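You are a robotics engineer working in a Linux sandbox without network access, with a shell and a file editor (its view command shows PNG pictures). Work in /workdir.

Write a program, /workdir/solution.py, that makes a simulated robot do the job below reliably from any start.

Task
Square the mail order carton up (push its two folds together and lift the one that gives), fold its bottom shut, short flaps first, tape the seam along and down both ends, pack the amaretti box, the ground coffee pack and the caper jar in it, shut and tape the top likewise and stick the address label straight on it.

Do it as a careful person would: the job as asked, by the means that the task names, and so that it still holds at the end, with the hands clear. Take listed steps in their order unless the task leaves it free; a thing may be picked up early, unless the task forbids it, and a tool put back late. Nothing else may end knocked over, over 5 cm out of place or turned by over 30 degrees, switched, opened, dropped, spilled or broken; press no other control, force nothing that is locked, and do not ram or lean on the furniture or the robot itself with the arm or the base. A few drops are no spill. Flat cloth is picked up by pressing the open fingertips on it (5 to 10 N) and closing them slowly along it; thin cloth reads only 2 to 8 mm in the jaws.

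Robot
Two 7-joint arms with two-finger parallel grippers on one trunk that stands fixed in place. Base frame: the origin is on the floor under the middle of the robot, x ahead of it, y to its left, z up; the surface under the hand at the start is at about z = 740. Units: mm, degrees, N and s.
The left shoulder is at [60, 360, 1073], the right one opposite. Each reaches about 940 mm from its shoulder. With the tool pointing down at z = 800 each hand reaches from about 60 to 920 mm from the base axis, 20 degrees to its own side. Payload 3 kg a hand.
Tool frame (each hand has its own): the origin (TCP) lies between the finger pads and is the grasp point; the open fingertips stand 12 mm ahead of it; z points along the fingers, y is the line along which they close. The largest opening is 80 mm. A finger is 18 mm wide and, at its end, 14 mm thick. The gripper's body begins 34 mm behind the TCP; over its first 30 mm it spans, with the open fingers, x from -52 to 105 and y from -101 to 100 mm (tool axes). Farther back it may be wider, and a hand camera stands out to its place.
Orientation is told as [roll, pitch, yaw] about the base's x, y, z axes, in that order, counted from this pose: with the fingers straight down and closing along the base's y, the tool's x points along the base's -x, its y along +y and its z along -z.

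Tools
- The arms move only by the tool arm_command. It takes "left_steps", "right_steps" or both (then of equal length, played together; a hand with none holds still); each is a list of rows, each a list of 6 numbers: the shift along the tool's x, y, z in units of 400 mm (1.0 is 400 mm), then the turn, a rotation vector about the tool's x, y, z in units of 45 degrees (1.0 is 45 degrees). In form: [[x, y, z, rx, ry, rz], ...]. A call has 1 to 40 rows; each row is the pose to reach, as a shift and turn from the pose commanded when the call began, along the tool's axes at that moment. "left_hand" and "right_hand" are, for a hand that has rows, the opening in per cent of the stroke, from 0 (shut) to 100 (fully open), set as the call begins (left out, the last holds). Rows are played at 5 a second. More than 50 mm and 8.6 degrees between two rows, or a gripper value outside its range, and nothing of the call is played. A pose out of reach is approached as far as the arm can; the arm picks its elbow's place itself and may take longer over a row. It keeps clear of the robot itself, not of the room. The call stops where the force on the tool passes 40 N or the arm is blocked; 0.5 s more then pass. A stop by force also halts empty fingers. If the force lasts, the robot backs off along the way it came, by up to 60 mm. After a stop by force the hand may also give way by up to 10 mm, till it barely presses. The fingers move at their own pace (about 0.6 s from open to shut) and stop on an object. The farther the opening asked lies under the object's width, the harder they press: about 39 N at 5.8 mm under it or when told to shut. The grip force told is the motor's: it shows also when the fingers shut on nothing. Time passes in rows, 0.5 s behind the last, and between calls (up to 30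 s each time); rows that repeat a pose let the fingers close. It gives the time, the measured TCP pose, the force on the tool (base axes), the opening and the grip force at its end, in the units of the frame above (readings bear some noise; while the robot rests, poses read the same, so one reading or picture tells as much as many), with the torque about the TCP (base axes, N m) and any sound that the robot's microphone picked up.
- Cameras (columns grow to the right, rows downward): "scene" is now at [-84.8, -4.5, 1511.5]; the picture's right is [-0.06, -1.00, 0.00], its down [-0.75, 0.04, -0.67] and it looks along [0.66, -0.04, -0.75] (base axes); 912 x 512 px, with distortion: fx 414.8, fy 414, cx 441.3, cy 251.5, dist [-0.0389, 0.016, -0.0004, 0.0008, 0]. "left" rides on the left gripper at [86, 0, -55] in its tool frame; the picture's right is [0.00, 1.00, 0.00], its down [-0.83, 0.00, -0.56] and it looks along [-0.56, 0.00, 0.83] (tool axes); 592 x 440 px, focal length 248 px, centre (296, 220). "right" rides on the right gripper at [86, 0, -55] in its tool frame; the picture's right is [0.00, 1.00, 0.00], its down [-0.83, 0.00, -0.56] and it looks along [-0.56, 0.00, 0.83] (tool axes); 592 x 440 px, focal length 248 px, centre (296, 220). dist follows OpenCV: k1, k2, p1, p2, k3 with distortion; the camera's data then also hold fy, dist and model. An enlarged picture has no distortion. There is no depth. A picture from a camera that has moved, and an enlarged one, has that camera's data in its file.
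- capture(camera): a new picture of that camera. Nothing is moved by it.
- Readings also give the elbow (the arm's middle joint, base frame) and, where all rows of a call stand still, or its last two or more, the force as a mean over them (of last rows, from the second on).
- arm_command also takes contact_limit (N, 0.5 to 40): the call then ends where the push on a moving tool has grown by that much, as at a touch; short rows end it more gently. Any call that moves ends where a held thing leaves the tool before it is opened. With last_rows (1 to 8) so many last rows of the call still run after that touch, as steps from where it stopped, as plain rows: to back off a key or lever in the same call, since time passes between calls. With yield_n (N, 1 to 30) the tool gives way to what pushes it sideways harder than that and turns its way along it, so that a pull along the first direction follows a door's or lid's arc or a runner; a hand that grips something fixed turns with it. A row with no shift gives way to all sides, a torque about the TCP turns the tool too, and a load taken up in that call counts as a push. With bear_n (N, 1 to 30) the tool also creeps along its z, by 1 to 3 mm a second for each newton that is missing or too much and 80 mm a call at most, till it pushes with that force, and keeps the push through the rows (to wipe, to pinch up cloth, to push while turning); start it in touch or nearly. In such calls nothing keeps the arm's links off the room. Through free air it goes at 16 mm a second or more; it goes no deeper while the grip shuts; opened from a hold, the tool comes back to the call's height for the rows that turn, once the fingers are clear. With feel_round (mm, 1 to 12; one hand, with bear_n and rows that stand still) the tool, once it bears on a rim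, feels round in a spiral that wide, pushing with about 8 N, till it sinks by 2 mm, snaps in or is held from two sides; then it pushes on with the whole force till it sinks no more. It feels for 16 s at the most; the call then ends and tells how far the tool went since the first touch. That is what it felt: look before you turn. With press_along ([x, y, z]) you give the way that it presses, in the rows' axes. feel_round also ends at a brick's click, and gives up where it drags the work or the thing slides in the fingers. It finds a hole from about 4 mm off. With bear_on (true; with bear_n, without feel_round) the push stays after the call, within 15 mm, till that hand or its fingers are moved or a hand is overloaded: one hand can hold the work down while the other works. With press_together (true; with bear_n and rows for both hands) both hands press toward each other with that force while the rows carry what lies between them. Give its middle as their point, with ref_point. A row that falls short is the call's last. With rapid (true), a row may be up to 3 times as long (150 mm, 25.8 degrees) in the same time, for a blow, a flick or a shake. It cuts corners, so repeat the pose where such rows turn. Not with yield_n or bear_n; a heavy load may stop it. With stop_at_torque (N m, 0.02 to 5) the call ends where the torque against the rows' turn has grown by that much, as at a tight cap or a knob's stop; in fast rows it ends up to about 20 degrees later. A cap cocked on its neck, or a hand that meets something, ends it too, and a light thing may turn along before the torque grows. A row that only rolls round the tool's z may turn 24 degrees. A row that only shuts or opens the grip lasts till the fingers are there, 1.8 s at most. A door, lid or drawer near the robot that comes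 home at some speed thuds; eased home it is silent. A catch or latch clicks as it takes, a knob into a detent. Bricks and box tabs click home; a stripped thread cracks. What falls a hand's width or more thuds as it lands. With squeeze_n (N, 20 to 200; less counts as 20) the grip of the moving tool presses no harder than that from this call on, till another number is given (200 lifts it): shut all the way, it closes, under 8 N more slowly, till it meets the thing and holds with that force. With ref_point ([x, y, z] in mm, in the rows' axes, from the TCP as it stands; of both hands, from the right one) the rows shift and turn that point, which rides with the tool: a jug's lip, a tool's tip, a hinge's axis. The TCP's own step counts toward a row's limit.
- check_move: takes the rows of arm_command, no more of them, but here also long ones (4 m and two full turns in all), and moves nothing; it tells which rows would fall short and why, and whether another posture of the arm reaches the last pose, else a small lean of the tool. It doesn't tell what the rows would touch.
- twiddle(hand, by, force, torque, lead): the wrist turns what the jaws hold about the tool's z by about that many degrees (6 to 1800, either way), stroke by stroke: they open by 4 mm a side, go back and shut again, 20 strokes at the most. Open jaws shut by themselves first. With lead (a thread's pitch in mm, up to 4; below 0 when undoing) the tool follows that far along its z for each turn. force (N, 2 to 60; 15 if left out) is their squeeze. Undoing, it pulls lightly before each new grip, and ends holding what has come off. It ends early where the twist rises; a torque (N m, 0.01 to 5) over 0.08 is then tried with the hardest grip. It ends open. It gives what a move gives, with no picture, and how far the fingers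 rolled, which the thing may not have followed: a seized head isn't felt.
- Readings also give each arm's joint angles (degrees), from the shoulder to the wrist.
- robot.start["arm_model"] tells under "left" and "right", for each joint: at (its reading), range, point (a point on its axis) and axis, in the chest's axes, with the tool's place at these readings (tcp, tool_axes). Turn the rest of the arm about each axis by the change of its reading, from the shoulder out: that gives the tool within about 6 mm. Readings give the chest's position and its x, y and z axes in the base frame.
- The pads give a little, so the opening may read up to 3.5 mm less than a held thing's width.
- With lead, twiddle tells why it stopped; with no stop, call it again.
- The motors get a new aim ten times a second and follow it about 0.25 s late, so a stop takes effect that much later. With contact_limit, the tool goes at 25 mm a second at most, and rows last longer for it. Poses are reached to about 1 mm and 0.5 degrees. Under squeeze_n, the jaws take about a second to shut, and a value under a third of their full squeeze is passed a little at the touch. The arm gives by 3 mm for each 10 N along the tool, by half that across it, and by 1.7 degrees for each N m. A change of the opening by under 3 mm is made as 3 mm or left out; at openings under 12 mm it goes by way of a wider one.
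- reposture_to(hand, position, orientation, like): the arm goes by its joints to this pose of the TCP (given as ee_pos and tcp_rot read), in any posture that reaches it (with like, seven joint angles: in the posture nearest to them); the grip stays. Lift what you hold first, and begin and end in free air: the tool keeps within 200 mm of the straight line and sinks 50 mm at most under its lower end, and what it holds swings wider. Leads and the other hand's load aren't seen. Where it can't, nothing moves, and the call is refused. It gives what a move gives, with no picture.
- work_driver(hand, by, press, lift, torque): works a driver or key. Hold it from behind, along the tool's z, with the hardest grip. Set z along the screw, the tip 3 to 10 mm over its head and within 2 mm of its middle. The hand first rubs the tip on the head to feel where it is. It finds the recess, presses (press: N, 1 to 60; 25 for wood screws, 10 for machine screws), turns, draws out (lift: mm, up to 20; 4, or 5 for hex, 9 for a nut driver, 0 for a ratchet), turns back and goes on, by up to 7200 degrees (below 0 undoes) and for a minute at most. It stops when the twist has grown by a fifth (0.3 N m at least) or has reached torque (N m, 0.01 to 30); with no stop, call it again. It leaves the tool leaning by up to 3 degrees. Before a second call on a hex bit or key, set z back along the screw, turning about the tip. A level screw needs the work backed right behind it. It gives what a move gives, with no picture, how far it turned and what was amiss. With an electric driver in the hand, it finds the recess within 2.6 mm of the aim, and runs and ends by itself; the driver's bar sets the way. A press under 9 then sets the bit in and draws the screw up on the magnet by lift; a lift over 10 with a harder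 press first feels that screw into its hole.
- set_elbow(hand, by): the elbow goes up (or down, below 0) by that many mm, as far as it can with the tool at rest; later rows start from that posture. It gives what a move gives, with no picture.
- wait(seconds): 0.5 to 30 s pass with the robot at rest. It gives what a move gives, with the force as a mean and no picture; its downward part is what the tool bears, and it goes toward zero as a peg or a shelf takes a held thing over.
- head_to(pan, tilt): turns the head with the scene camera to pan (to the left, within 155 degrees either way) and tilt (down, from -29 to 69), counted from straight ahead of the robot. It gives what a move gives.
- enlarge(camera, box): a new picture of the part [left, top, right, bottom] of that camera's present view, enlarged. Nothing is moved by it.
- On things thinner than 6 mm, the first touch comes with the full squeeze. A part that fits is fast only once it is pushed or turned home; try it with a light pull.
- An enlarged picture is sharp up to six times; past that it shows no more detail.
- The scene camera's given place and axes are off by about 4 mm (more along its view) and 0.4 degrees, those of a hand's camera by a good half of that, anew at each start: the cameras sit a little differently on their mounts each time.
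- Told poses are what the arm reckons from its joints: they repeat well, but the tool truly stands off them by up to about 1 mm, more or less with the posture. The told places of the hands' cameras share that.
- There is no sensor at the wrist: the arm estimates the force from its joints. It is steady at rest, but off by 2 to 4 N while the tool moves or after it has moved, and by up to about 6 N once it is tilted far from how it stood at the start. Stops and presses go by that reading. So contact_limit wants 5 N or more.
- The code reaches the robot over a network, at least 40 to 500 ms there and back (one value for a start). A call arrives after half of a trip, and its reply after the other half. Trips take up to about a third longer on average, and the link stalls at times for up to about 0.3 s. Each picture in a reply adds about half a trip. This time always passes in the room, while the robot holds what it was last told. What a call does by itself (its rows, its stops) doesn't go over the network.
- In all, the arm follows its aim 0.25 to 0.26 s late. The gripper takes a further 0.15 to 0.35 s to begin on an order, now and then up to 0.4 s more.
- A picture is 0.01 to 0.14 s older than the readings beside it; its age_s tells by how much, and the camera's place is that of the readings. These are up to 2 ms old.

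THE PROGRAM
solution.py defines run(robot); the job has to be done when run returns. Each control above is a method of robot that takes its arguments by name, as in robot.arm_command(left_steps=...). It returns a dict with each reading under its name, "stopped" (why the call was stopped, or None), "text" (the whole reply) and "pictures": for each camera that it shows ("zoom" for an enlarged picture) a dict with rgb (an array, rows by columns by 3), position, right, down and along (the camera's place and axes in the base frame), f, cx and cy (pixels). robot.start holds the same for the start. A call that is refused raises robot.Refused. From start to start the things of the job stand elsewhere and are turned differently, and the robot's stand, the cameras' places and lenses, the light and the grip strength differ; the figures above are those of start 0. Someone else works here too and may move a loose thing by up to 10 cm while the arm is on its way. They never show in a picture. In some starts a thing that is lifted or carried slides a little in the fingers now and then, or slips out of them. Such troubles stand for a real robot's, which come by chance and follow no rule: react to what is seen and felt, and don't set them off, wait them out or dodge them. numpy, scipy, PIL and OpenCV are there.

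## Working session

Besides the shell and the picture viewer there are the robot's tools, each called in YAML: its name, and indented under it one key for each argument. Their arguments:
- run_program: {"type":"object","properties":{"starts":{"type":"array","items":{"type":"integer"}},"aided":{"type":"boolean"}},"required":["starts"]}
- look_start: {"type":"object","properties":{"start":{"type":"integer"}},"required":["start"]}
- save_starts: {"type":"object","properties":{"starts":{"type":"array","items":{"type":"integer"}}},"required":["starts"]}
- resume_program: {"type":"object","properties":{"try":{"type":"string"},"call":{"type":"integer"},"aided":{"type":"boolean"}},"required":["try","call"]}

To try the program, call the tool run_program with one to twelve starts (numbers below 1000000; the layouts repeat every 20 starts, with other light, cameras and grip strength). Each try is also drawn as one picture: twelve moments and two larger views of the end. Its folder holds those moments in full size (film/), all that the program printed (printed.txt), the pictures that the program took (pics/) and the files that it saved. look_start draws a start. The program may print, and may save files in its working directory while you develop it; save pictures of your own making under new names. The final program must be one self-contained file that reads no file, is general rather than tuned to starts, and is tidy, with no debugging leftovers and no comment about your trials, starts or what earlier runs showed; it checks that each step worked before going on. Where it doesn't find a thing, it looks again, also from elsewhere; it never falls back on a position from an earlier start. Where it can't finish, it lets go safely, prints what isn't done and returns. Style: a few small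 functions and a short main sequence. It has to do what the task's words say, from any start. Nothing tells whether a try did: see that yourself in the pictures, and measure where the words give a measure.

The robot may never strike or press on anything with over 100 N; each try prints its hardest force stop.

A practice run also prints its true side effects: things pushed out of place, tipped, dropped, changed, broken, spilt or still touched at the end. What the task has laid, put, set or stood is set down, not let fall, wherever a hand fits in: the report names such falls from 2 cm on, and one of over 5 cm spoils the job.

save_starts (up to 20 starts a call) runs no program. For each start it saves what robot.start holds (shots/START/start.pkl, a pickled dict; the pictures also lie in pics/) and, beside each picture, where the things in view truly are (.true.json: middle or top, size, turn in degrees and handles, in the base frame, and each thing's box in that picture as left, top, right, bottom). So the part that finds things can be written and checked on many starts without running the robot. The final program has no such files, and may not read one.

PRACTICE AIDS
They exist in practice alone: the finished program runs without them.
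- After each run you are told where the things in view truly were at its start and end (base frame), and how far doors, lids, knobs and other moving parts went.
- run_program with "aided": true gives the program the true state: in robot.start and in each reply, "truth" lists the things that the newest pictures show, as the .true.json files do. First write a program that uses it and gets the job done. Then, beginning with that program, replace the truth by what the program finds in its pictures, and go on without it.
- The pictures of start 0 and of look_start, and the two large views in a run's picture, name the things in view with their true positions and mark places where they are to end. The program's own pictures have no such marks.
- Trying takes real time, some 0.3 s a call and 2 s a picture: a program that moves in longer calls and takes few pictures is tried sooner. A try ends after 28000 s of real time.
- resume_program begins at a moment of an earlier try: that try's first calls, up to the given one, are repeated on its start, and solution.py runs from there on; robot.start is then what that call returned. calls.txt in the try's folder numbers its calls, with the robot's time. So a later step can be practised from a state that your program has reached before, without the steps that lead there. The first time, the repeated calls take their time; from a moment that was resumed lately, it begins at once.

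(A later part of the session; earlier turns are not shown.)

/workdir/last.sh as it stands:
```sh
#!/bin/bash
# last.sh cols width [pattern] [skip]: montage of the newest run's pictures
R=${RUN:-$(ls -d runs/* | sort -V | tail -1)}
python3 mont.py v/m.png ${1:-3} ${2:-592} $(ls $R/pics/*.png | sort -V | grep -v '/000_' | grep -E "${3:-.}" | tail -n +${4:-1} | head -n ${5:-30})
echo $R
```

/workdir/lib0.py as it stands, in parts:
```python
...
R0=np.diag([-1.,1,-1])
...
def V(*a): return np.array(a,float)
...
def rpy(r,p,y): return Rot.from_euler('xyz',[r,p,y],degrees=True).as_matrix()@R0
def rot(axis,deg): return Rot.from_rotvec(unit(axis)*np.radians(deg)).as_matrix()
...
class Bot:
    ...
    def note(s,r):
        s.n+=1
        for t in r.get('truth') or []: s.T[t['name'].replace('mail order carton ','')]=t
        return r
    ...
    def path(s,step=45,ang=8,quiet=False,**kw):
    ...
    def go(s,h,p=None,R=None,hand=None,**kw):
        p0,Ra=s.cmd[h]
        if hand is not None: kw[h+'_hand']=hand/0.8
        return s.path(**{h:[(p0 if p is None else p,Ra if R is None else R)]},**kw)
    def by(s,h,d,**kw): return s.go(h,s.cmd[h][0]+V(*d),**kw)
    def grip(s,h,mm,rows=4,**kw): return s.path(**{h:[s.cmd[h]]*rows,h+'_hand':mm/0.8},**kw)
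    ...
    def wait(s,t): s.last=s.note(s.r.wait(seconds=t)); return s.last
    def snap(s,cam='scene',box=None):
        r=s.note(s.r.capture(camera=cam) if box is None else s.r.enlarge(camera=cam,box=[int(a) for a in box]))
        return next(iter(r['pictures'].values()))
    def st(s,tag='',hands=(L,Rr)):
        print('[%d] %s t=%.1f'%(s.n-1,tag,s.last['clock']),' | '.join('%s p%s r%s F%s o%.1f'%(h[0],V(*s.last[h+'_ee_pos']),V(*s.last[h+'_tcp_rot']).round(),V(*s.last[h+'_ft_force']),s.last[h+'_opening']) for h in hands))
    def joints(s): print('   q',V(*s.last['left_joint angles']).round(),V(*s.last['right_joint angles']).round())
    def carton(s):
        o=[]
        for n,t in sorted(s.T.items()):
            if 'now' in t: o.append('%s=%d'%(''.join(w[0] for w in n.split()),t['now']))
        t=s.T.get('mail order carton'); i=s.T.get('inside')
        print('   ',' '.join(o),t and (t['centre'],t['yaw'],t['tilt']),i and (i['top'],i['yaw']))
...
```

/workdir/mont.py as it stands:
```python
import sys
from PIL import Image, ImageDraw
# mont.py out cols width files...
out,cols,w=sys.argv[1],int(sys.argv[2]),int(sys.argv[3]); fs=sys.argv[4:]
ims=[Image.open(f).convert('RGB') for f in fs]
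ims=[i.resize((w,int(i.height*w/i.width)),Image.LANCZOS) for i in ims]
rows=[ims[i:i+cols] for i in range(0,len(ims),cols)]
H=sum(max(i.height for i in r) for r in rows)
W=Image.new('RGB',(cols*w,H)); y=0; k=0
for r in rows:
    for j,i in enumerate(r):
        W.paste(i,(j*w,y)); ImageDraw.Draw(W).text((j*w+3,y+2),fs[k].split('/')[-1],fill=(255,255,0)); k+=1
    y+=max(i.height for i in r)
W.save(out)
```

View /workdir/v/m.png

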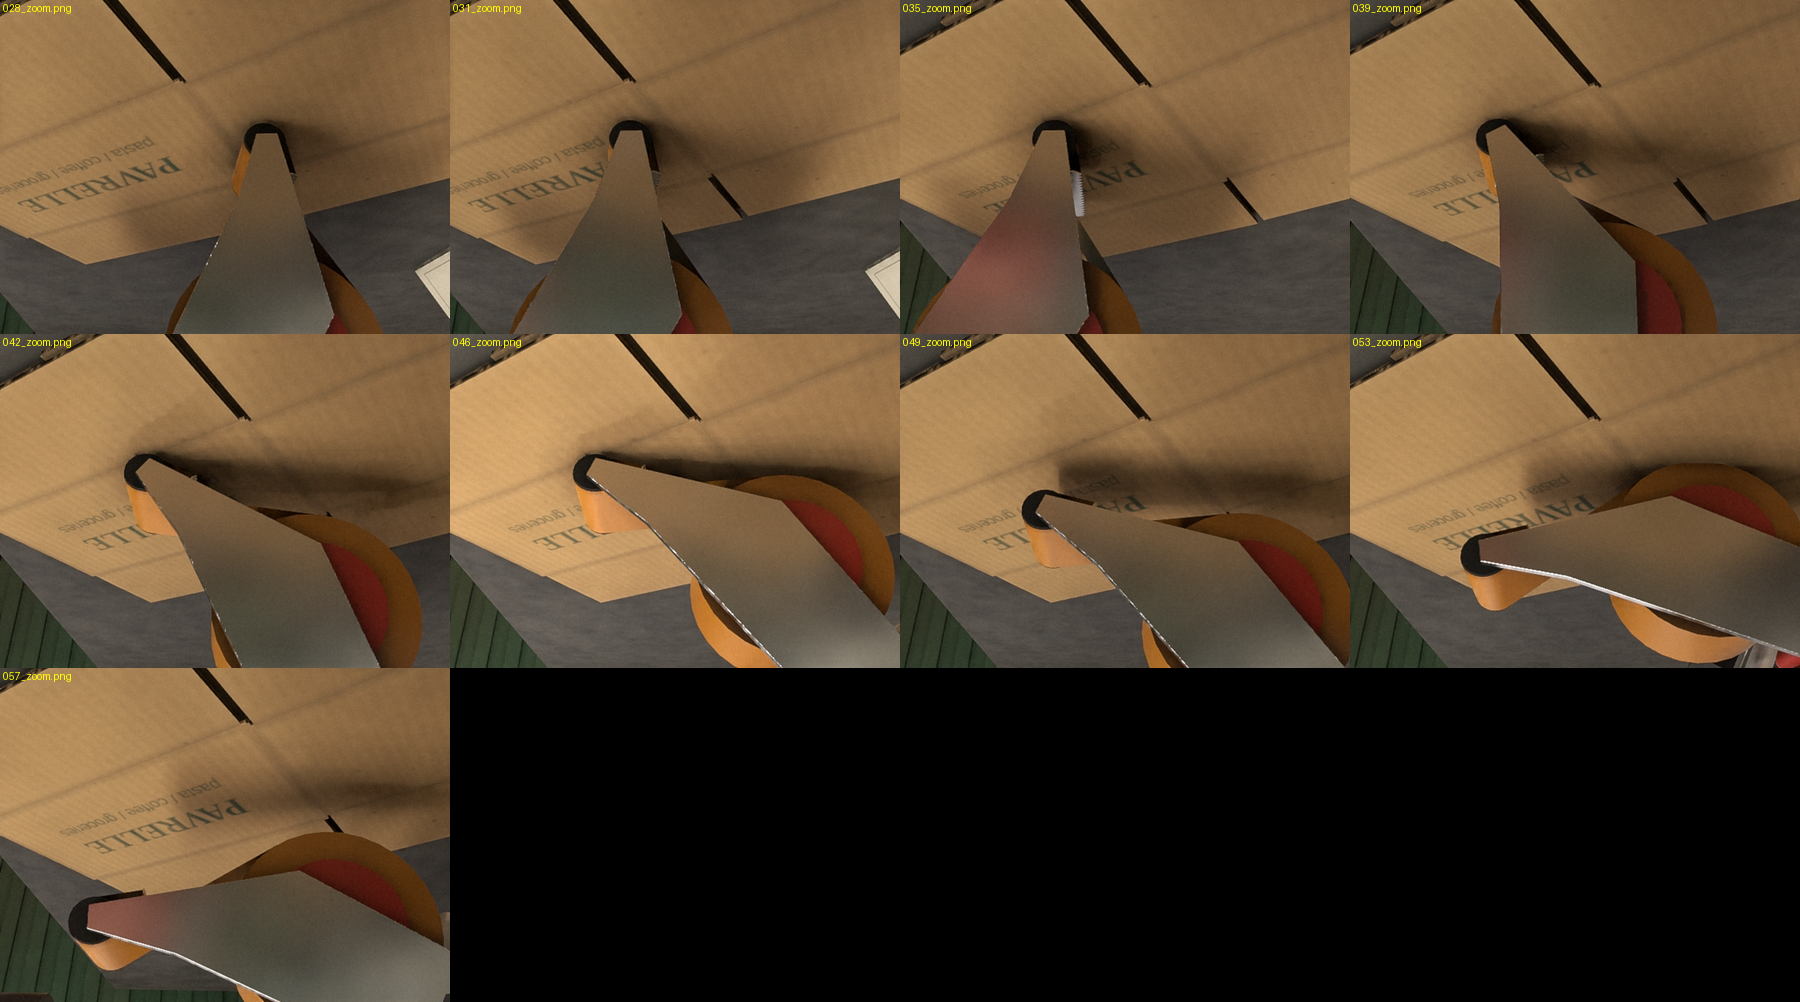

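```bash
cd /workdir
cat lib0.py - > solution.py <<'E'
def run(robot):
    b=Bot(robot)
    def look(): b.st(); b.snap('scene',(280,130,640,400)); b.carton()
    RL=rot(X,-15)@rpy(0,0,-90); RR=rot(X,25)@R0
    tip=V(-9,0,12)
    b.go(L,V(560,-15,800)-RL@tip,RL); b.go(L,V(560,-24,742)-RL@tip,RL)
    b.go(L,V(560,-104,742)-RL@tip,RL,step=10)
    y0=-106-222
    def arc(a,d=0): a=np.radians(a); return (V(560,y0-150*np.cos(a)+13,743.5+150*np.sin(a)+3.5+4.5-d),RR)
    b.go(Rr,arc(31)[0]+V(0,-15,80),RR,hand=30); b.go(Rr,arc(31)[0]+V(0,-15,2)); look()
    b.path(right=[arc(a) for a in range(31,76,4)]); look()
    b.path(right=[arc(75,2)],bear_n=8,press_along=list(RR.T@-Z)); b.st()
    d=b.cmd[Rr][0]-arc(75)[0]; print(d)
    b.go(L,(500,200,1050),R0); look()
    b.path(right=[(arc(a)[0]+d,RR) for a in range(78,131,3)],bear_n=6,press_along=list(RR.T@-Z)); look()
    b.by(Rr,(0,-20,120),step=4); look()
E
```

```text
(no output)
```

resume_program:
  try: "007_start9"
  call: 45
  aided: true

```text
start 9: the program ran to its end; ended at 87 s after 15 calls; force stops 2, the hardest at 107 N; side effects: none; picture: runs/010_start9/film.png
truly, at the start (base frame, mm): mail order carton middle [560.0, -135.0, 742.0], turned -90.0 degrees; amaretti box middle [468.0, 77.0, 765.0], turned 88.0 degrees; mail order carton inside top [510.0, -135.0, 818.0], turned -90.0 degrees; ground coffee pack middle [444.0, 243.0, 762.0], turned -133.0 degrees; caper jar middle [576.0, 191.0, 770.0], turned 104.0 degrees; address label middle [665.0, 150.0, 815.0], turned -90.0 degrees; label feeder middle [691.0, 150.0, 777.0], turned -90.0 degrees; mail order carton back bottom flap middle [466.0, -285.0, 751.0], turned to 0.0 degrees (shut 90.0, open 0.0); mail order carton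 back wall middle [560.0, -285.0, 751.0], turned to 178.0 degrees (shut 90.0, open 0.0); mail order carton front bottom flap middle [466.0, -135.0, 742.0], turned to 0.0 degrees (shut 90.0, open 0.0); mail order carton left bottom flap middle [470.0, -100.0, 748.0], turned to 0.0 degrees (shut 90.0, open 0.0); mail order carton left wall middle [560.0, -100.0, 748.0], turned to 2.0 degrees (shut 90.0, open 0.0); mail order carton back top flap middle [654.0, -285.0, 751.0], turned to 0.0 degrees (shut 90.0, open 0.0); mail order carton front top flap middle [654.0, -135.0, 742.0], turned to 0.0 degrees (shut 90.0, open 0.0); mail order carton left top flap middle [650.0, -100.0, 748.0], turned to 0.0 degrees (shut 90.0, open 0.0)
truly, at the end (base frame, mm): mail order carton middle [558.0, -160.0, 742.0], turned -90.0 degrees; amaretti box middle [467.0, 81.0, 765.0], turned 89.0 degrees; mail order carton inside top [508.0, -160.0, 818.0], turned -90.0 degrees; ground coffee pack middle [444.0, 243.0, 762.0], turned -133.0 degrees; caper jar middle [576.0, 191.0, 770.0], turned 104.0 degrees; address label middle [665.0, 150.0, 815.0], turned -90.0 degrees; mail order carton back wall middle [558.0, -298.0, 806.0], turned to 156.3 degrees (shut 90.0, open 0.0); mail order carton back top flap middle [652.0, -298.0, 806.0], turned to 0.0 degrees (shut 90.0, open 0.0); mail order carton back bottom flap middle [464.0, -298.0, 806.0], turned to 0.0 degrees (shut 90.0, open 0.0); mail order carton left wall middle [558.0, -118.0, 776.0], turned to 23.7 degrees (shut 90.0, open 0.0); mail order carton right bottom flap middle [468.0, -340.0, 772.0], turned to -0.0 degrees (shut 90.0, open 0.0); mail order carton left top flap middle [648.0, -118.0, 776.0], turned to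 0.0 degrees (shut 90.0, open 0.0); mail order carton left bottom flap middle [468.0, -118.0, 776.0], turned to -0.0 degrees (shut 90.0, open 0.0); mail order carton front top flap middle [652.0, -160.0, 742.0], turned to 0.1 degrees (shut 90.0, open 0.0); mail order carton front bottom flap middle [464.0, -160.0, 742.0], turned to 0.2 degrees (shut 90.0, open 0.0); label feeder middle [691.0, 150.0, 777.0], turned -90.0 degrees
truly, parts that move: mail order carton back bottom flap turns from 90 (shut) to 0 (open) degrees: 0 at the start, 0 to 0 on the way, 0 at the end; mail order carton back wall turns from 90 (shut) to 0 (open) degrees: 178 at the start, 94.7 to 178 on the way, 156.3 at the end; mail order carton front bottom flap turns from 90 (shut) to 0 (open) degrees: 0 at the start, 0 to 0.2 on the way, 0.2 at the end; mail order carton left bottom flap turns from 90 (shut) to 0 (open) degrees: 0 at the start, 0 to 0 on the way, -0 at the end; mail order carton left wall turns from 90 (shut) to 0 (open) degrees: 2 at the start, 2 to 85.4 on the way, 23.7 at the end; mail order carton back top flap turns from 90 (shut) to 0 (open) degrees: 0 at the start, 0 to 0 on the way, 0 at the end; mail order carton front top flap turns from 90 (shut) to 0 (open) degrees: 0 at the start, 0 to 0.1 on the way, 0.1 at the end; mail order carton left top flap turns from 90 (shut) to 0 (open) degrees: 0 at the start, 0 to 0 on the way, 0 at the end
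  resync left [560.  -12.2 751.3] [560.4 -11.5 754.1] 0.1
  [2] stopped in row 2 (left hand): the force on the tool passed its limit at 107 N (the readings are from after the stop); the commanded pose is now the measured one
  resync left [560.  -92.2 751.3] [559.2 -43.7 754.4] 0.2
  [3] stopped in row 5 (left hand): the force on the tool passed its limit at 40 N (the readings are from after the stop); the commanded pose is now the measured one
[5]  t=68.0 l p[559.3 -43.2 754.6] r[  0. -15. -90.] F[0.3 0.3 1.3] o63.9 | r p[ 559.8 -458.9  831.3] r[25. -0.  0.] F[0.  0.5 1.4] o30.0
    bbf=0 btf=0 bw=151 fbf=0 ftf=0 lbf=0 ltf=0 lw=28 rbf=0 rtf=0 rw=28 ([558.0, -166.0, 742.0], -90.0, 0) ([508.0, -166.0, 818.0], -90.0)
[7]  t=71.2 l p[559.6 -43.3 754.3] r[ -0. -15. -90.] F[0.1 0.3 1.9] o63.9 | r p[ 559.9 -354.6  896. ] r[25. -0.  0.] F[-0.4  0.6 -2.2] o30.0
    bbf=0 btf=0 bw=151 fbf=0 ftf=0 lbf=0 ltf=0 lw=28 rbf=0 rtf=0 rw=28 ([558.0, -166.0, 742.0], -90.0, 0) ([508.0, -166.0, 818.0], -90.0)
[9]  t=72.2 l p[559.5 -43.3 754.4] r[ -0. -15. -90.] F[0.  0.3 1.9] o63.9 | r p[ 560.1 -355.   891.3] r[25. -0.  0.] F[-0.6  0.7 -2.2] o30.0
[ 0.1 -1.2 -5.1]
[10]  t=75.2 l p[ 501.1  200.1 1049.8] r[ 0. -0.  0.] F[0.  0.9 0.5] o63.9 | r p[ 560.1 -354.9  890.9] r[25. -0.  0.] F[-0.8  0.3 -2.2] o30.0
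    bbf=0 btf=0 bw=151 fbf=0 ftf=0 lbf=0 ltf=0 lw=28 rbf=0 rtf=0 rw=28 ([558.0, -166.0, 742.0], -90.0, 0) ([508.0, -166.0, 818.0], -90.0)
[12]  t=79.6 l p[ 500.7  200.  1050.6] r[ 0. -0. -0.] F[0.  0.  0.9] o63.9 | r p[ 560.1 -221.2  831.3] r[25.  0. -0.] F[ 0.7  1.1 -0.4] o30.0
    bbf=0 btf=0 bw=156 fbf=0 ftf=0 lbf=0 ltf=0 lw=23 rbf=0 rtf=0 rw=23 ([558.0, -160.0, 742.0], -90.0, 0) ([508.0, -160.0, 818.0], -90.0)
[14]  t=86.6 l p[ 500.8  200.  1050.6] r[ 0. -0. -0.] F[0.7 0.  1.3] o63.9 | r p[ 559.5 -240.8  951.5] r[25.  0. -0.] F[-0.7  3.3  0. ] o30.0
    bbf=0 btf=0 bw=156 fbf=0 ftf=0 lbf=0 ltf=0 lw=23 rbf=0 rtf=0 rw=23 ([558.0, -160.0, 742.0], -90.0, 0) ([508.0, -160.0, 818.0], -90.0)
```

```bash
cd /workdir
cat lib0.py - > solution.py <<'E'
def run(robot):
    b=Bot(robot)
    def look(): b.st(); b.snap('scene',(280,130,640,400)); b.carton()
    RL=rot(X,-15)@rpy(0,0,-90); RR=rot(X,25)@R0
    b.go(L,V(560,-3,790),RL); b.go(L,V(560,-3,756.5),RL,step=10)
    b.go(L,V(560,-93,756.5),RL,step=10)
    y0=-93-12-1-222
    def arc(a,d=0): a=np.radians(a); return (V(560,y0-150*np.cos(a)+13,743.5+150*np.sin(a)+3.5+4.5-d),RR)
    b.go(Rr,arc(31)[0]+V(0,-15,80),RR,hand=30); b.go(Rr,arc(31)[0]+V(0,-15,2),step=15); look()
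    b.path(right=[arc(a) for a in range(31,76,4)]); look()
    b.path(right=[arc(75,2)]*5,bear_n=8,press_along=list(RR.T@-Z)); b.st()
    d=b.cmd[Rr][0]-arc(75)[0]; print(d)
    b.go(L,(500,200,1050),R0); look()
    b.path(right=[(arc(a)[0]+d,RR) for a in range(78,141,2)],bear_n=6,press_along=list(RR.T@-Z)); look()
    b.by(Rr,(0,-20,120),step=4); look()
E
```

```text
(no output)
```

resume_program:
  try: "007_start9"
  call: 45
  aided: true

```text
start 9: the program ran to its end; ended at 92 s after 15 calls; force stops 0; side effects: none; picture: runs/011_start9/film.png
truly, at the start (base frame, mm): mail order carton middle [560.0, -135.0, 742.0], turned -90.0 degrees; amaretti box middle [468.0, 77.0, 765.0], turned 88.0 degrees; mail order carton inside top [510.0, -135.0, 818.0], turned -90.0 degrees; ground coffee pack middle [444.0, 243.0, 762.0], turned -133.0 degrees; caper jar middle [576.0, 191.0, 770.0], turned 104.0 degrees; address label middle [665.0, 150.0, 815.0], turned -90.0 degrees; label feeder middle [691.0, 150.0, 777.0], turned -90.0 degrees; mail order carton back bottom flap middle [466.0, -285.0, 751.0], turned to 0.0 degrees (shut 90.0, open 0.0); mail order carton back wall middle [560.0, -285.0, 751.0], turned to 178.0 degrees (shut 90.0, open 0.0); mail order carton front bottom flap middle [466.0, -135.0, 742.0], turned to 0.0 degrees (shut 90.0, open 0.0); mail order carton left bottom flap middle [470.0, -100.0, 748.0], turned to 0.0 degrees (shut 90.0, open 0.0); mail order carton left wall middle [560.0, -100.0, 748.0], turned to 2.0 degrees (shut 90.0, open 0.0); mail order carton back top flap middle [654.0, -285.0, 751.0], turned to 0.0 degrees (shut 90.0, open 0.0); mail order carton front top flap middle [654.0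, -135.0, 742.0], turned to 0.0 degrees (shut 90.0, open 0.0); mail order carton left top flap middle [650.0, -100.0, 748.0], turned to 0.0 degrees (shut 90.0, open 0.0)
truly, at the end (base frame, mm): mail order carton middle [556.0, -98.0, 742.0], turned -89.0 degrees; amaretti box middle [467.0, 81.0, 765.0], turned 89.0 degrees; mail order carton inside top [507.0, -99.0, 818.0], turned -89.0 degrees; ground coffee pack middle [444.0, 243.0, 762.0], turned -133.0 degrees; caper jar middle [576.0, 191.0, 770.0], turned 104.0 degrees; address label middle [665.0, 150.0, 815.0], turned -90.0 degrees; mail order carton back wall middle [559.0, -245.0, 777.0], turned to 167.9 degrees (shut 90.0, open 0.0); mail order carton back bottom flap middle [465.0, -246.0, 777.0], turned to 0.0 degrees (shut 90.0, open 0.0); mail order carton back top flap middle [652.0, -243.0, 777.0], turned to 0.1 degrees (shut 90.0, open 0.0); mail order carton right bottom flap middle [469.0, -283.0, 758.0], turned to -0.0 degrees (shut 90.0, open 0.0); mail order carton left wall middle [556.0, -61.0, 761.0], turned to 12.1 degrees (shut 90.0, open 0.0); mail order carton front bottom flap middle [463.0, -100.0, 742.0], turned to 0.1 degrees (shut 90.0, open 0.0); mail order carton front top flap middle [650.0, -97.0, 742.0], turned to 0.0 degrees (shut 90.0, open 0.0); mail order carton left bottom flap middle [466.0, -62.0, 761.0], turned to -0.0 degrees (shut 90.0, open 0.0); mail order carton left top flap middle [646.0, -60.0, 761.0], turned to 0.0 degrees (shut 90.0, open 0.0); label feeder middle [691.0, 150.0, 777.0], turned -90.0 degrees
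truly, parts that move: mail order carton back bottom flap turns from 90 (shut) to 0 (open) degrees: 0 at the start, 0 to 0 on the way, 0 at the end; mail order carton back wall turns from 90 (shut) to 0 (open) degrees: 178 at the start, 103.2 to 178 on the way, 167.9 at the end; mail order carton front bottom flap turns from 90 (shut) to 0 (open) degrees: 0 at the start, 0 to 0.2 on the way, 0.1 at the end; mail order carton left bottom flap turns from 90 (shut) to 0 (open) degrees: 0 at the start, 0 to 0 on the way, -0 at the end; mail order carton left wall turns from 90 (shut) to 0 (open) degrees: 2 at the start, 2 to 76.8 on the way, 12.1 at the end; mail order carton back top flap turns from 90 (shut) to 0 (open) degrees: 0 at the start, 0 to 0.1 on the way, 0.1 at the end; mail order carton front top flap turns from 90 (shut) to 0 (open) degrees: 0 at the start, 0 to 0.1 on the way, 0 at the end; mail order carton left top flap turns from 90 (shut) to 0 (open) degrees: 0 at the start, 0 to 0 on the way, 0 at the end
[5]  t=69.6 l p[560.9 -93.4 757. ] r[  0. -15. -90.] F[0.2 1.6 1. ] o63.9 | r p[ 560.  -459.3  830.5] r[25.  0. -0.] F[-2.   2.4  0.4] o30.0
    bbf=0 btf=0 bw=149 fbf=0 ftf=0 lbf=0 ltf=0 lw=30 rbf=0 rtf=0 rw=30 ([559.0, -216.0, 742.0], -90.0, 0) ([509.0, -216.0, 818.0], -90.0)
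[7]  t=72.8 l p[562.1 -89.4 759.1] r[  0. -16. -90.] F[-0.8 11.5  6.5] o63.9 | r p[ 560.  -358.1  897.8] r[24.  0. -0.] F[-0.9 -8.8  2. ] o31.2
    bbf=0 btf=0 bw=103 fbf=0 ftf=0 lbf=0 ltf=0 lw=76 rbf=0 rtf=0 rw=76 ([559.0, -222.0, 742.0], -90.0, 0) ([510.0, -222.0, 818.0], -90.0)
[9]  t=74.6 l p[562.  -89.6 759. ] r[  0. -16. -90.] F[-0.2 10.6  6. ] o63.9 | r p[ 559.9 -358.6  897.5] r[25. -0. -0.] F[-2.6 -9.6  7.5] o31.2
[-0.1 -4.8  1.1]
[10]  t=77.6 l p[ 500.3  199.3 1049.3] r[-0. -0.  0.] F[-0.8  1.  -0.5] o63.9 | r p[ 560.1 -354.4  893.1] r[25.  0. -0.] F[-0.7  0.8  0.3] o30.0
    bbf=0 btf=0 bw=148 fbf=0 ftf=0 lbf=0 ltf=0 lw=31 rbf=0 rtf=0 rw=31 ([559.0, -155.0, 742.0], -90.0, 0) ([509.0, -155.0, 818.0], -90.0)
[12]  t=84.8 l p[ 500.1  199.5 1049.6] r[ 0. -0.  0.] F[-1.   0.9 -0.1] o63.9 | r p[ 558.8 -200.   797. ] r[25.  0.  0.] F[-1.3  1.1  0.3] o30.0
    bbf=0 btf=0 bw=170 fbf=0 ftf=0 lbf=0 ltf=0 lw=9 rbf=0 rtf=0 rw=9 ([556.0, -98.0, 742.0], -89.0, 0) ([507.0, -99.0, 818.0], -89.0)
[14]  t=91.8 l p[ 500.2  199.5 1049.6] r[ 0. -0.  0.] F[-1.5  0.8  0.2] o63.9 | r p[ 558.6 -220.3  916.8] r[26.  0.  0.] F[-1.1  1.  -0.6] o30.0
    bbf=0 btf=0 bw=167 fbf=0 ftf=0 lbf=0 ltf=0 lw=12 rbf=0 rtf=0 rw=12 ([556.0, -98.0, 742.0], -89.0, 0) ([507.0, -99.0, 818.0], -89.0)
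```

```bash
cd /workdir; cat lib0.py - > solution.py <<'E'
def run(robot):
    b=Bot(robot)
    def look(): b.st(); b.joints(); b.snap('scene',(280,100,640,370)); b.carton()
    def Rp(p): return rot(Y,p-90)@rpy(0,0,90)
    b.go(L,(500,200,1050),R0)
    y=-250
    b.go(Rr,(430,y,960),Rp(35),hand=80)
    b.go(Rr,(405,y,860)); b.go(Rr,(457,y,838),step=15); look()
    b.go(Rr,(457,y,854),hand=30,step=5); b.grip(Rr,0); look()
    P=[]
    for f in np.linspace(0,1,19):
        ph=90*f; be=35*(1-f); piv=V(689-130*f,y,740+12*f)
        H=piv+rot(Y,ph)@V(-187,0,83); R=Rp(ph+be)
        P.append((H-55*R[:,2],R))
    b.path(right=P[:10]); look()
    b.path(right=P[10:]); b.wait(1); look()
    b.go(Rr,(620,-300,1010),rpy(0,0,0),ang=5); b.wait(1); look()
    b.go(Rr,(620,-300,740+187+55+1),step=4); b.wait(1); look()
    for n in ('back bottom flap','front bottom flap','left bottom flap','right bottom flap'): print(b.T[n])
E
```

```text
(no output)
```

resume_program:
  try: "007_start9"
  call: 45
  aided: true

```text
start 9: the program ran to its end; ended at 91 s after 19 calls; force stops 0; side effects: none; picture: runs/012_start9/film.png
truly, at the start (base frame, mm): mail order carton middle [560.0, -135.0, 742.0], turned -90.0 degrees; amaretti box middle [468.0, 77.0, 765.0], turned 88.0 degrees; mail order carton inside top [510.0, -135.0, 818.0], turned -90.0 degrees; ground coffee pack middle [444.0, 243.0, 762.0], turned -133.0 degrees; caper jar middle [576.0, 191.0, 770.0], turned 104.0 degrees; address label middle [665.0, 150.0, 815.0], turned -90.0 degrees; label feeder middle [691.0, 150.0, 777.0], turned -90.0 degrees; mail order carton back bottom flap middle [466.0, -285.0, 751.0], turned to 0.0 degrees (shut 90.0, open 0.0); mail order carton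 back wall middle [560.0, -285.0, 751.0], turned to 178.0 degrees (shut 90.0, open 0.0); mail order carton front bottom flap middle [466.0, -135.0, 742.0], turned to 0.0 degrees (shut 90.0, open 0.0); mail order carton left bottom flap middle [470.0, -100.0, 748.0], turned to 0.0 degrees (shut 90.0, open 0.0); mail order carton left wall middle [560.0, -100.0, 748.0], turned to 2.0 degrees (shut 90.0, open 0.0); mail order carton back top flap middle [654.0, -285.0, 751.0], turned to 0.0 degrees (shut 90.0, open 0.0); mail order carton front top flap middle [654.0, -135.0, 742.0], turned to 0.0 degrees (shut 90.0, open 0.0); mail order carton left top flap middle [650.0, -100.0, 748.0], turned to 0.0 degrees (shut 90.0, open 0.0)
truly, at the end (base frame, mm): mail order carton middle [579.0, -131.0, 742.0], turned -93.0 degrees; amaretti box middle [467.0, 81.0, 765.0], turned 89.0 degrees; mail order carton inside top [529.0, -128.0, 818.0], turned -93.0 degrees; ground coffee pack middle [444.0, 243.0, 762.0], turned -133.0 degrees; caper jar middle [576.0, 191.0, 770.0], turned 104.0 degrees; address label middle [665.0, 150.0, 815.0], turned -90.0 degrees; mail order carton back top flap middle [664.0, -279.0, 790.0], turned to 0.0 degrees (shut 90.0, open 0.0); mail order carton back wall middle [570.0, -274.0, 790.0], turned to 162.7 degrees (shut 90.0, open 0.0); mail order carton back bottom flap middle [476.0, -268.0, 790.0], turned to 0.5 degrees (shut 90.0, open 0.0); mail order carton front top flap middle [672.0, -136.0, 742.0], turned to 0.1 degrees (shut 90.0, open 0.0); mail order carton left top flap middle [671.0, -97.0, 768.0], turned to 0.0 degrees (shut 90.0, open 0.0); mail order carton left wall middle [581.0, -92.0, 768.0], turned to 17.3 degrees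 (shut 90.0, open 0.0); mail order carton front bottom flap middle [485.0, -125.0, 742.0], turned to 0.2 degrees (shut 90.0, open 0.0); mail order carton left bottom flap middle [491.0, -87.0, 768.0], turned to -0.0 degrees (shut 90.0, open 0.0); red tape gun middle [634.0, -566.0, 769.0], turned 10.0 degrees; label feeder middle [691.0, 150.0, 777.0], turned -90.0 degrees
truly, parts that move: mail order carton back bottom flap turns from 90 (shut) to 0 (open) degrees: 0 at the start, 0 to 0.5 on the way, 0.5 at the end; mail order carton back wall turns from 90 (shut) to 0 (open) degrees: 178 at the start, 148.9 to 178 on the way, 162.7 at the end; mail order carton front bottom flap turns from 90 (shut) to 0 (open) degrees: 0 at the start, 0 to 0.2 on the way, 0.2 at the end; mail order carton left bottom flap turns from 90 (shut) to 0 (open) degrees: 0 at the start, 0 to 0 on the way, -0 at the end; mail order carton left wall turns from 90 (shut) to 0 (open) degrees: 2 at the start, 2 to 31.1 on the way, 17.3 at the end; mail order carton back top flap turns from 90 (shut) to 0 (open) degrees: 0 at the start, 0 to 0 on the way, 0 at the end; mail order carton front top flap turns from 90 (shut) to 0 (open) degrees: 0 at the start, 0 to 0.1 on the way, 0.1 at the end; mail order carton left top flap turns from 90 (shut) to 0 (open) degrees: 0 at the start, 0 to 0 on the way, 0 at the end
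=0 lbf=0 ltf=0 lw=17 rbf=0 rtf=0 rw=17 ([579.0, -131.0, 742.0], -93.0, 0) ([529.0, -128.0, 818.0], -93.0)
[9]  t=76.3 l p[ 499.9  199.8 1049.9] r[-0. -0.  0.] F[-0.1  0.   1.3] o63.9 | r p[ 524.4 -249.8  985.9] r[-27.   0.  90.] F[-0.4  2.4  1.5] o0.0
   q [-10. -14.  28. 136.   8.  57.  14.] [ 119.   58.  -99.  148.   82.   44. -128.]
    bbf=0 btf=0 bw=162 fbf=0 ftf=0 lbf=0 ltf=0 lw=17 rbf=0 rtf=0 rw=17 ([579.0, -131.0, 742.0], -93.0, 0) ([529.0, -128.0, 818.0], -93.0)
[12]  t=80.8 l p[ 500.   199.8 1049.9] r[-0. -0.  0.] F[-0.8  0.4  0.3] o63.9 | r p[ 641.9 -249.8  993.3] r[ 0.  0. 90.] F[1.3 0.1 0. ] o0.0
   q [-10. -14.  28. 136.   8.  57.  14.] [  80.   52.  -85.  110.   55.   74. -113.]
    bbf=0 btf=0 bw=162 fbf=0 ftf=0 lbf=0 ltf=0 lw=17 rbf=0 rtf=0 rw=17 ([579.0, -131.0, 742.0], -93.0, 0) ([529.0, -128.0, 818.0], -93.0)
[15]  t=86.9 l p[ 499.9  199.8 1049.9] r[-0. -0.  0.] F[-0.4  0.2  0.3] o63.9 | r p[ 619.9 -298.7 1009.6] r[-0.  0.  0.] F[0.8 0.1 0.5] o0.0
   q [-10. -14.  28. 136.   8.  57.  14.] [ 81.  64. -96. 115.  63.  84. -34.]
    bbf=0 btf=0 bw=162 fbf=0 ftf=0 lbf=0 ltf=0 lw=17 rbf=0 rtf=0 rw=17 ([579.0, -131.0, 742.0], -93.0, 0) ([529.0, -128.0, 818.0], -93.0)
[18]  t=90.7 l p[ 499.9  199.8 1049.9] r[-0. -0.  0.] F[-0.5  0.2  0.3] o63.9 | r p[ 620.  -299.5  982.7] r[-0.  0.  0.] F[ 1.4 -0.1  0.8] o0.0
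   q [-10. -14.  28. 136.   8.  57.  14.] [ 81.  65. -93. 116.  66.  82. -34.]
    bbf=0 btf=0 bw=162 fbf=0 ftf=0 lbf=0 ltf=0 lw=17 rbf=0 rtf=0 rw=17 ([579.0, -131.0, 742.0], -93.0, 0) ([529.0, -128.0, 818.0], -93.0)
{'name': 'mail order carton back bottom flap', 'centre': [476.0, -268.0, 790.0], 'handles': [[445.0, -302.0, 790.0]], 'moves': 'turns', 'axis': [-0.06, -1.0, 0.0], 'pivot': [515.0, -270.0, 790.0], 'now': 0.5, 'shut_open': [90.0, 0.0]}
{'name': 'mail order carton front bottom flap', 'centre': [485.0, -125.0, 742.0], 'handles': [[457.0, -88.0, 742.0]], 'moves': 'turns', 'axis': [0.06, 1.0, 0.0], 'pivot': [523.0, -128.0, 742.0], 'now': 0.2, 'shut_open': [90.0, 0.0]}
{'name': 'mail order carton left bottom flap', 'centre': [491.0, -87.0, 768.0], 'handles': [[460.0, -108.0, 775.0]], 'moves': 'turns', 'axis': [-0.06, -0.95, 0.3], 'pivot': [529.0, -89.0, 768.0], 'now': -0.0, 'shut_open': [90.0, 0.0]}
{'name': 'mail order carton right bottom flap', 'centre': [478.0, -307.0, 764.0], 'handles': [[450.0, -283.0, 757.0]], 'moves': 'turns', 'axis': [0.06, 0.95, -0.3], 'pivot': [516.0, -310.0, 764.0], 'now': -0.0, 'shut_open': [90.0, 0.0]}
```

```bash
cd /workdir; head -12 runs/012_start9/printed.txt; ./last.sh 3 500 zoom 1 3
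```

```text
  resync right [ 405. -250.  860.] [ 421.7 -251.2  926.7] 0.2
[4]  t=70.1 l p[ 500.   199.9 1049.9] r[-0. -0.  0.] F[-0.1 -0.4  1.4] o63.9 | r p[ 456.5 -250.   837.8] r[-55.  -0.  90.] F[-1.6  0.9  3.8] o80.1
   q [-10. -14.  28. 136.   8.  57.  14.] [ 129.   83.  -62.  156.  164.   31. -153.]
    bbf=0 btf=0 bw=162 fbf=0 ftf=0 lbf=0 ltf=0 lw=17 rbf=0 rtf=0 rw=17 ([579.0, -131.0, 742.0], -93.0, 0) ([529.0, -128.0, 818.0], -93.0)
[7]  t=73.5 l p[ 499.9  199.8 1049.9] r[-0. -0.  0.] F[ 0.  -0.5  1.4] o63.9 | r p[ 456.5 -250.3  853.4] r[-55.  -0.  90.] F[-0.3  1.2  0.6] o0.0
   q [-10. -14.  28. 136.   8.  57.  14.] [ 130.   82.  -64.  157.  161.   31. -152.]
    bbf=0 btf=0 bw=162 fbf=0 ftf=0 lbf=0 ltf=0 lw=17 rbf=0 rtf=0 rw=17 ([579.0, -131.0, 742.0], -93.0, 0) ([529.0, -128.0, 818.0], -93.0)
[9]  t=76.3 l p[ 499.9  199.8 1049.9] r[-0. -0.  0.] F[-0.1  0.   1.3] o63.9 | r p[ 524.4 -249.8  985.9] r[-27.   0.  90.] F[-0.4  2.4  1.5] o0.0
   q [-10. -14.  28. 136.   8.  57.  14.] [ 119.   58.  -99.  148.   82.   44. -128.]
    bbf=0 btf=0 bw=162 fbf=0 ftf=0 lbf=0 ltf=0 lw=17 rbf=0 rtf=0 rw=17 ([579.0, -131.0, 742.0], -93.0, 0) ([529.0, -128.0, 818.0], -93.0)
[12]  t=80.8 l p[ 500.   199.8 1049.9] r[-0. -0.  0.] F[-0.8  0.4  0.3] o63.9 | r p[ 641.9 -249.8  993.3] r[ 0.  0. 90.] F[1.3 0.1 0. ] o0.0
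   q [-10. -14.  28. 136.   8.  57.  14.] [  80.   52.  -85.  110.   55.   74. -113.]
runs/012_start9
```

View /workdir/v/m.png

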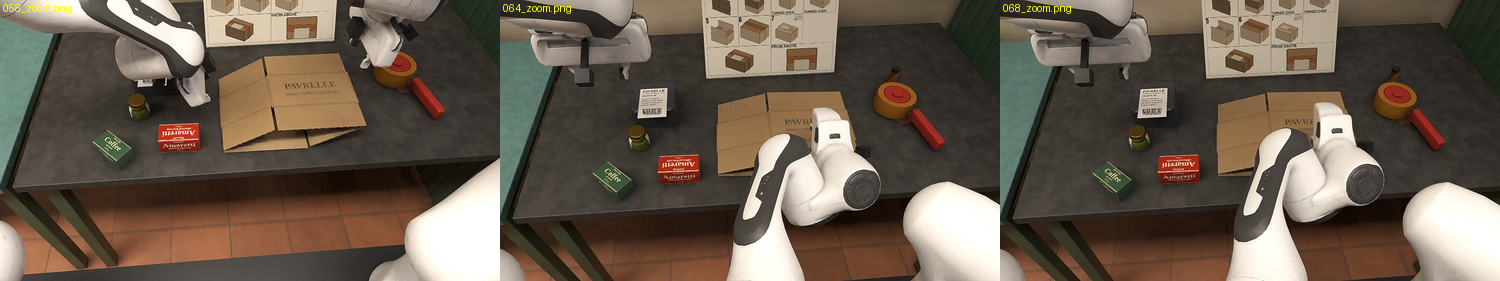

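```bash
cd /workdir
cat lib0.py - > solution.py <<'E'
def run(robot):
    b=Bot(robot)
    b.path(left=[((450,420,1100),R0)],right=[((450,-560,1100),R0)])
    b.note(robot.head_to(pan=-10,tilt=48))
    b.snap('scene')
    b.path(left=[((600,130,1020),rpy(0,25,0))],right=[((600,-560,1020),rpy(0,25,0))])
    b.snap(L); b.snap(Rr)
    b.go(Rr,(620,-230,1050),rpy(0,20,0))
    b.snap(Rr)
    b.go(Rr,(700,-300,1050),rpy(0,-20,0))
    b.snap(Rr)
    json.dump(b.T,open('truth.json','w'))
E
```

```text
(no output)
```

run_program:
  starts: [0,1,2,3,4,5,6,7,8,9]
  aided: true

```text
start 0: the program ran to its end; ended at 12 s after 10 calls; force stops 0; side effects: none; picture: runs/013_start0/film.png
truly, at the start (base frame, mm): amaretti box middle [455.0, 7.0, 765.0], turned 80.0 degrees; mail order carton inside top [608.0, -127.0, 818.0], turned -147.0 degrees; ground coffee pack middle [563.0, 95.0, 762.0], turned -106.0 degrees; caper jar middle [456.0, 168.0, 770.0], turned 99.0 degrees; address label middle [725.0, 44.0, 815.0], turned -100.0 degrees; label feeder middle [751.0, 40.0, 777.0], turned -100.0 degrees; mail order carton back top flap middle [561.0, -329.0, 751.0], turned to 0.0 degrees (shut 90.0, open 0.0); mail order carton back wall middle [510.0, -251.0, 751.0], turned to 178.0 degrees (shut 90.0, open 0.0); mail order carton left bottom flap middle [615.0, -74.0, 748.0], turned to 0.0 degrees (shut 90.0, open 0.0); mail order carton front top flap middle [687.0, -247.0, 742.0], turned to 0.0 degrees (shut 90.0, open 0.0); mail order carton right wall middle [480.0, -271.0, 744.0], turned to 2.0 degrees (shut 90.0, open 0.0); mail order carton left top flap middle [714.0, -224.0, 748.0], turned to 0.0 degrees (shut 90.0, open 0.0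); mail order carton left wall middle [664.0, -149.0, 748.0], turned to 2.0 degrees (shut 90.0, open 0.0); mail order carton front bottom flap middle [583.0, -90.0, 742.0], turned to 0.0 degrees (shut 90.0, open 0.0); mail order carton back bottom flap middle [458.0, -173.0, 751.0], turned to 0.0 degrees (shut 90.0, open 0.0); red tape gun middle [632.0, -575.0, 769.0], turned 22.0 degrees
truly, at the end (base frame, mm): amaretti box middle [455.0, 7.0, 765.0], turned 80.0 degrees; mail order carton inside top [608.0, -127.0, 818.0], turned -147.0 degrees; ground coffee pack middle [563.0, 95.0, 762.0], turned -106.0 degrees; caper jar middle [456.0, 168.0, 770.0], turned 99.0 degrees; address label middle [725.0, 44.0, 815.0], turned -100.0 degrees; label feeder middle [751.0, 40.0, 777.0], turned -100.0 degrees; mail order carton left top flap middle [714.0, -224.0, 748.0], turned to 0.0 degrees (shut 90.0, open 0.0); mail order carton front top flap middle [687.0, -247.0, 742.0], turned to 0.0 degrees (shut 90.0, open 0.0); mail order carton back top flap middle [561.0, -329.0, 751.0], turned to 0.0 degrees (shut 90.0, open 0.0); mail order carton left wall middle [664.0, -149.0, 748.0], turned to 2.0 degrees (shut 90.0, open 0.0); mail order carton left bottom flap middle [615.0, -74.0, 748.0], turned to 0.0 degrees (shut 90.0, open 0.0); carton leaflet middle [959.0, -234.0, 873.0], turned -96.0 degrees; mail order carton front bottom flap middle [583.0, -90.0, 742.0], turned to 0.0 degrees (shut 90.0, open 0.0); mail order carton back wall middle [510.0, -251.0, 751.0], turned to 178.0 degrees (shut 90.0, open 0.0); mail order carton right wall middle [480.0, -271.0, 744.0], turned to 2.0 degrees (shut 90.0, open 0.0); red tape gun middle [632.0, -575.0, 769.0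], turned 22.0 degrees
truly, parts that move: mail order carton back top flap turns from 90 (shut) to 0 (open) degrees: 0 at the start, 0 to 0 on the way, 0 at the end; mail order carton back wall turns from 90 (shut) to 0 (open) degrees: 178 at the start, 178 to 178 on the way, 178 at the end; mail order carton left bottom flap turns from 90 (shut) to 0 (open) degrees: 0 at the start, 0 to 0 on the way, 0 at the end; mail order carton front top flap turns from 90 (shut) to 0 (open) degrees: 0 at the start, 0 to 0 on the way, 0 at the end; mail order carton right wall turns from 90 (shut) to 0 (open) degrees: 2 at the start, 2 to 2 on the way, 2 at the end; mail order carton left top flap turns from 90 (shut) to 0 (open) degrees: 0 at the start, 0 to 0 on the way, 0 at the end; mail order carton left wall turns from 90 (shut) to 0 (open) degrees: 2 at the start, 2 to 2 on the way, 2 at the end; mail order carton front bottom flap turns from 90 (shut) to 0 (open) degrees: 0 at the start, 0 to 0 on the way, 0 at the end

start 1: the program ran to its end; ended at 14 s after 10 calls; force stops 0; side effects: none; picture: runs/013_start1/film.png
truly, at the start (base frame, mm): mail order carton middle [522.0, -364.0, 742.0], turned -67.0 degrees; amaretti box middle [505.0, 84.0, 765.0], turned -91.0 degrees; mail order carton inside top [476.0, -384.0, 818.0], turned -67.0 degrees; ground coffee pack middle [533.0, -123.0, 762.0], turned -57.0 degrees; caper jar middle [715.0, -117.0, 770.0], turned 78.0 degrees; address label middle [597.0, 54.0, 815.0], turned -104.0 degrees; label feeder middle [622.0, 48.0, 777.0], turned -104.0 degrees; mail order carton left bottom flap middle [425.0, -367.0, 748.0], turned to 0.0 degrees (shut 90.0, open 0.0); mail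 order carton front bottom flap middle [435.0, -401.0, 742.0], turned to 0.0 degrees (shut 90.0, open 0.0); mail order carton left wall middle [508.0, -332.0, 748.0], turned to 2.0 degrees (shut 90.0, open 0.0); mail order carton back bottom flap middle [494.0, -539.0, 751.0], turned to 0.0 degrees (shut 90.0, open 0.0); mail order carton back wall middle [580.0, -502.0, 751.0], turned to 178.0 degrees (shut 90.0, open 0.0); mail order carton left top flap middle [591.0, -297.0, 748.0], turned to 0.0 degrees (shut 90.0, open 0.0); mail order carton front top flap middle [608.0, -327.0, 742.0], turned to 0.0 degrees (shut 90.0, open 0.0); mail order carton back top flap middle [667.0, -465.0, 751.0], turned to 0.0 degrees (shut 90.0, open 0.0)
truly, at the end (base frame, mm): mail order carton middle [522.0, -364.0, 742.0], turned -67.0 degrees; amaretti box middle [505.0, 84.0, 765.0], turned -91.0 degrees; mail order carton inside top [476.0, -384.0, 818.0], turned -67.0 degrees; ground coffee pack middle [533.0, -123.0, 762.0], turned -57.0 degrees; caper jar middle [715.0, -117.0, 770.0], turned 78.0 degrees; address label middle [597.0, 54.0, 815.0], turned -104.0 degrees; label feeder middle [622.0, 48.0, 777.0], turned -104.0 degrees; carton leaflet middle [888.0, -296.0, 873.0], turned -93.0 degrees; mail order carton left top flap middle [591.0, -297.0, 748.0], turned to 0.0 degrees (shut 90.0, open 0.0); mail order carton front top flap middle [608.0, -327.0, 742.0], turned to 0.0 degrees (shut 90.0, open 0.0); mail order carton back top flap middle [667.0, -465.0, 751.0], turned to 0.0 degrees (shut 90.0, open 0.0); mail order carton left wall middle [508.0, -332.0, 748.0], turned to 2.0 degrees (shut 90.0, open 0.0); mail order carton back wall middle [580.0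, -502.0, 751.0], turned to 178.0 degrees (shut 90.0, open 0.0); mail order carton left bottom flap middle [425.0, -367.0, 748.0], turned to 0.0 degrees (shut 90.0, open 0.0); mail order carton front bottom flap middle [435.0, -401.0, 742.0], turned to 0.0 degrees (shut 90.0, open 0.0); mail order carton back bottom flap middle [494.0, -539.0, 751.0], turned to 0.0 degrees (shut 90.0, open 0.0)
truly, parts that move: mail order carton left bottom flap turns from 90 (shut) to 0 (open) degrees: 0 at the start, 0 to 0 on the way, 0 at the end; mail order carton front bottom flap turns from 90 (shut) to 0 (open) degrees: 0 at the start, 0 to 0 on the way, 0 at the end; mail order carton left wall turns from 90 (shut) to 0 (open) degrees: 2 at the start, 2 to 2 on the way, 2 at the end; mail order carton back bottom flap turns from 90 (shut) to 0 (open) degrees: 0 at the start, 0 to 0 on the way, 0 at the end; mail order carton back wall turns from 90 (shut) to 0 (open) degrees: 178 at the start, 178 to 178 on the way, 178 at the end; mail order carton left top flap turns from 90 (shut) to 0 (open) degrees: 0 at the start, 0 to 0 on the way, 0 at the end; mail order carton front top flap turns from 90 (shut) to 0 (open) degrees: 0 at the start, 0 to 0 on the way, 0 at the end; mail order carton back top flap turns from 90 (shut) to 0 (open) degrees: 0 at the start, 0 to 0 on the way, 0 at the end

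start 2: the program ran to its end; ended at 13 s after 10 calls; force stops 0; side effects: none; picture: runs/013_start2/film.png
truly, at the start (base frame, mm): mail order carton middle [697.0, -173.0, 742.0], turned -109.0 degrees; amaretti box middle [608.0, 103.0, 765.0], turned 94.0 degrees; mail order carton inside top [650.0, -157.0, 818.0], turned -109.0 degrees; ground coffee pack middle [705.0, 99.0, 762.0], turned -86.0 degrees; caper jar middle [637.0, 291.0, 770.0], turned 78.0 degrees; address label middle [803.0, 166.0, 815.0], turned -92.0 degrees; mail order carton back bottom flap middle [560.0, -286.0, 751.0], turned to 0.0 degrees (shut 90.0, open 0.0); mail order carton front bottom flap middle [608.0, -143.0, 742.0], turned to 0.0 degrees (shut 90.0, open 0.0); mail order carton back wall middle [649.0, -315.0, 751.0], turned to 178.0 degrees (shut 90.0, open 0.0); mail order carton left bottom flap middle [623.0, -111.0, 748.0], turned to 0.0 degrees (shut 90.0, open 0.0); mail order carton left wall middle [708.0, -140.0, 748.0], turned to 2.0 degrees (shut 90.0, open 0.0); mail order carton right bottom flap middle [553.0, -320.0, 744.0], turned to -0.0 degrees (shut 90.0, open 0.0); mail order carton back top flap middle [738.0, -345.0, 751.0], turned to 0.0 degrees (shut 90.0, open 0.0); mail order carton left top flap middle [793.0, -168.0, 748.0], turned to 0.0 degrees (shut 90.0, open 0.0); mail order carton front top flap middle [786.0, -203.0, 742.0], turned to 0.0 degrees (shut 90.0, open 0.0); label feeder middle [829.0, 165.0, 777.0], turned -92.0 degrees
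truly, at the end (base frame, mm): mail order carton middle [697.0, -173.0, 742.0], turned -109.0 degrees; amaretti box middle [608.0, 103.0, 765.0], turned 94.0 degrees; mail order carton inside top [650.0, -157.0, 818.0], turned -109.0 degrees; ground coffee pack middle [705.0, 99.0, 762.0], turned -86.0 degrees; caper jar middle [637.0, 291.0, 770.0], turned 78.0 degrees; address label middle [803.0, 166.0, 815.0], turned -92.0 degrees; mail order carton back wall middle [649.0, -315.0, 751.0], turned to 178.0 degrees (shut 90.0, open 0.0); mail order carton back top flap middle [738.0, -345.0, 751.0], turned to 0.0 degrees (shut 90.0, open 0.0); mail order carton back bottom flap middle [560.0, -286.0, 751.0], turned to 0.0 degrees (shut 90.0, open 0.0); mail order carton front top flap middle [786.0, -203.0, 742.0], turned to 0.0 degrees (shut 90.0, open 0.0); label feeder middle [829.0, 165.0, 777.0], turned -92.0 degrees; mail order carton left wall middle [708.0, -140.0, 748.0], turned to 2.0 degrees (shut 90.0, open 0.0); mail order carton left top flap middle [793.0, -168.0, 748.0], turned to 0.0 degrees (shut 90.0, open 0.0); mail order carton front bottom flap middle [608.0, -143.0, 742.0], turned to 0.0 degrees (shut 90.0, open 0.0); mail order carton left bottom flap middle [623.0, -111.0, 748.0], turned to 0.0 degrees (shut 90.0, open 0.0); red tape gun middle [905.0, -477.0, 769.0], turned 2.0 degrees
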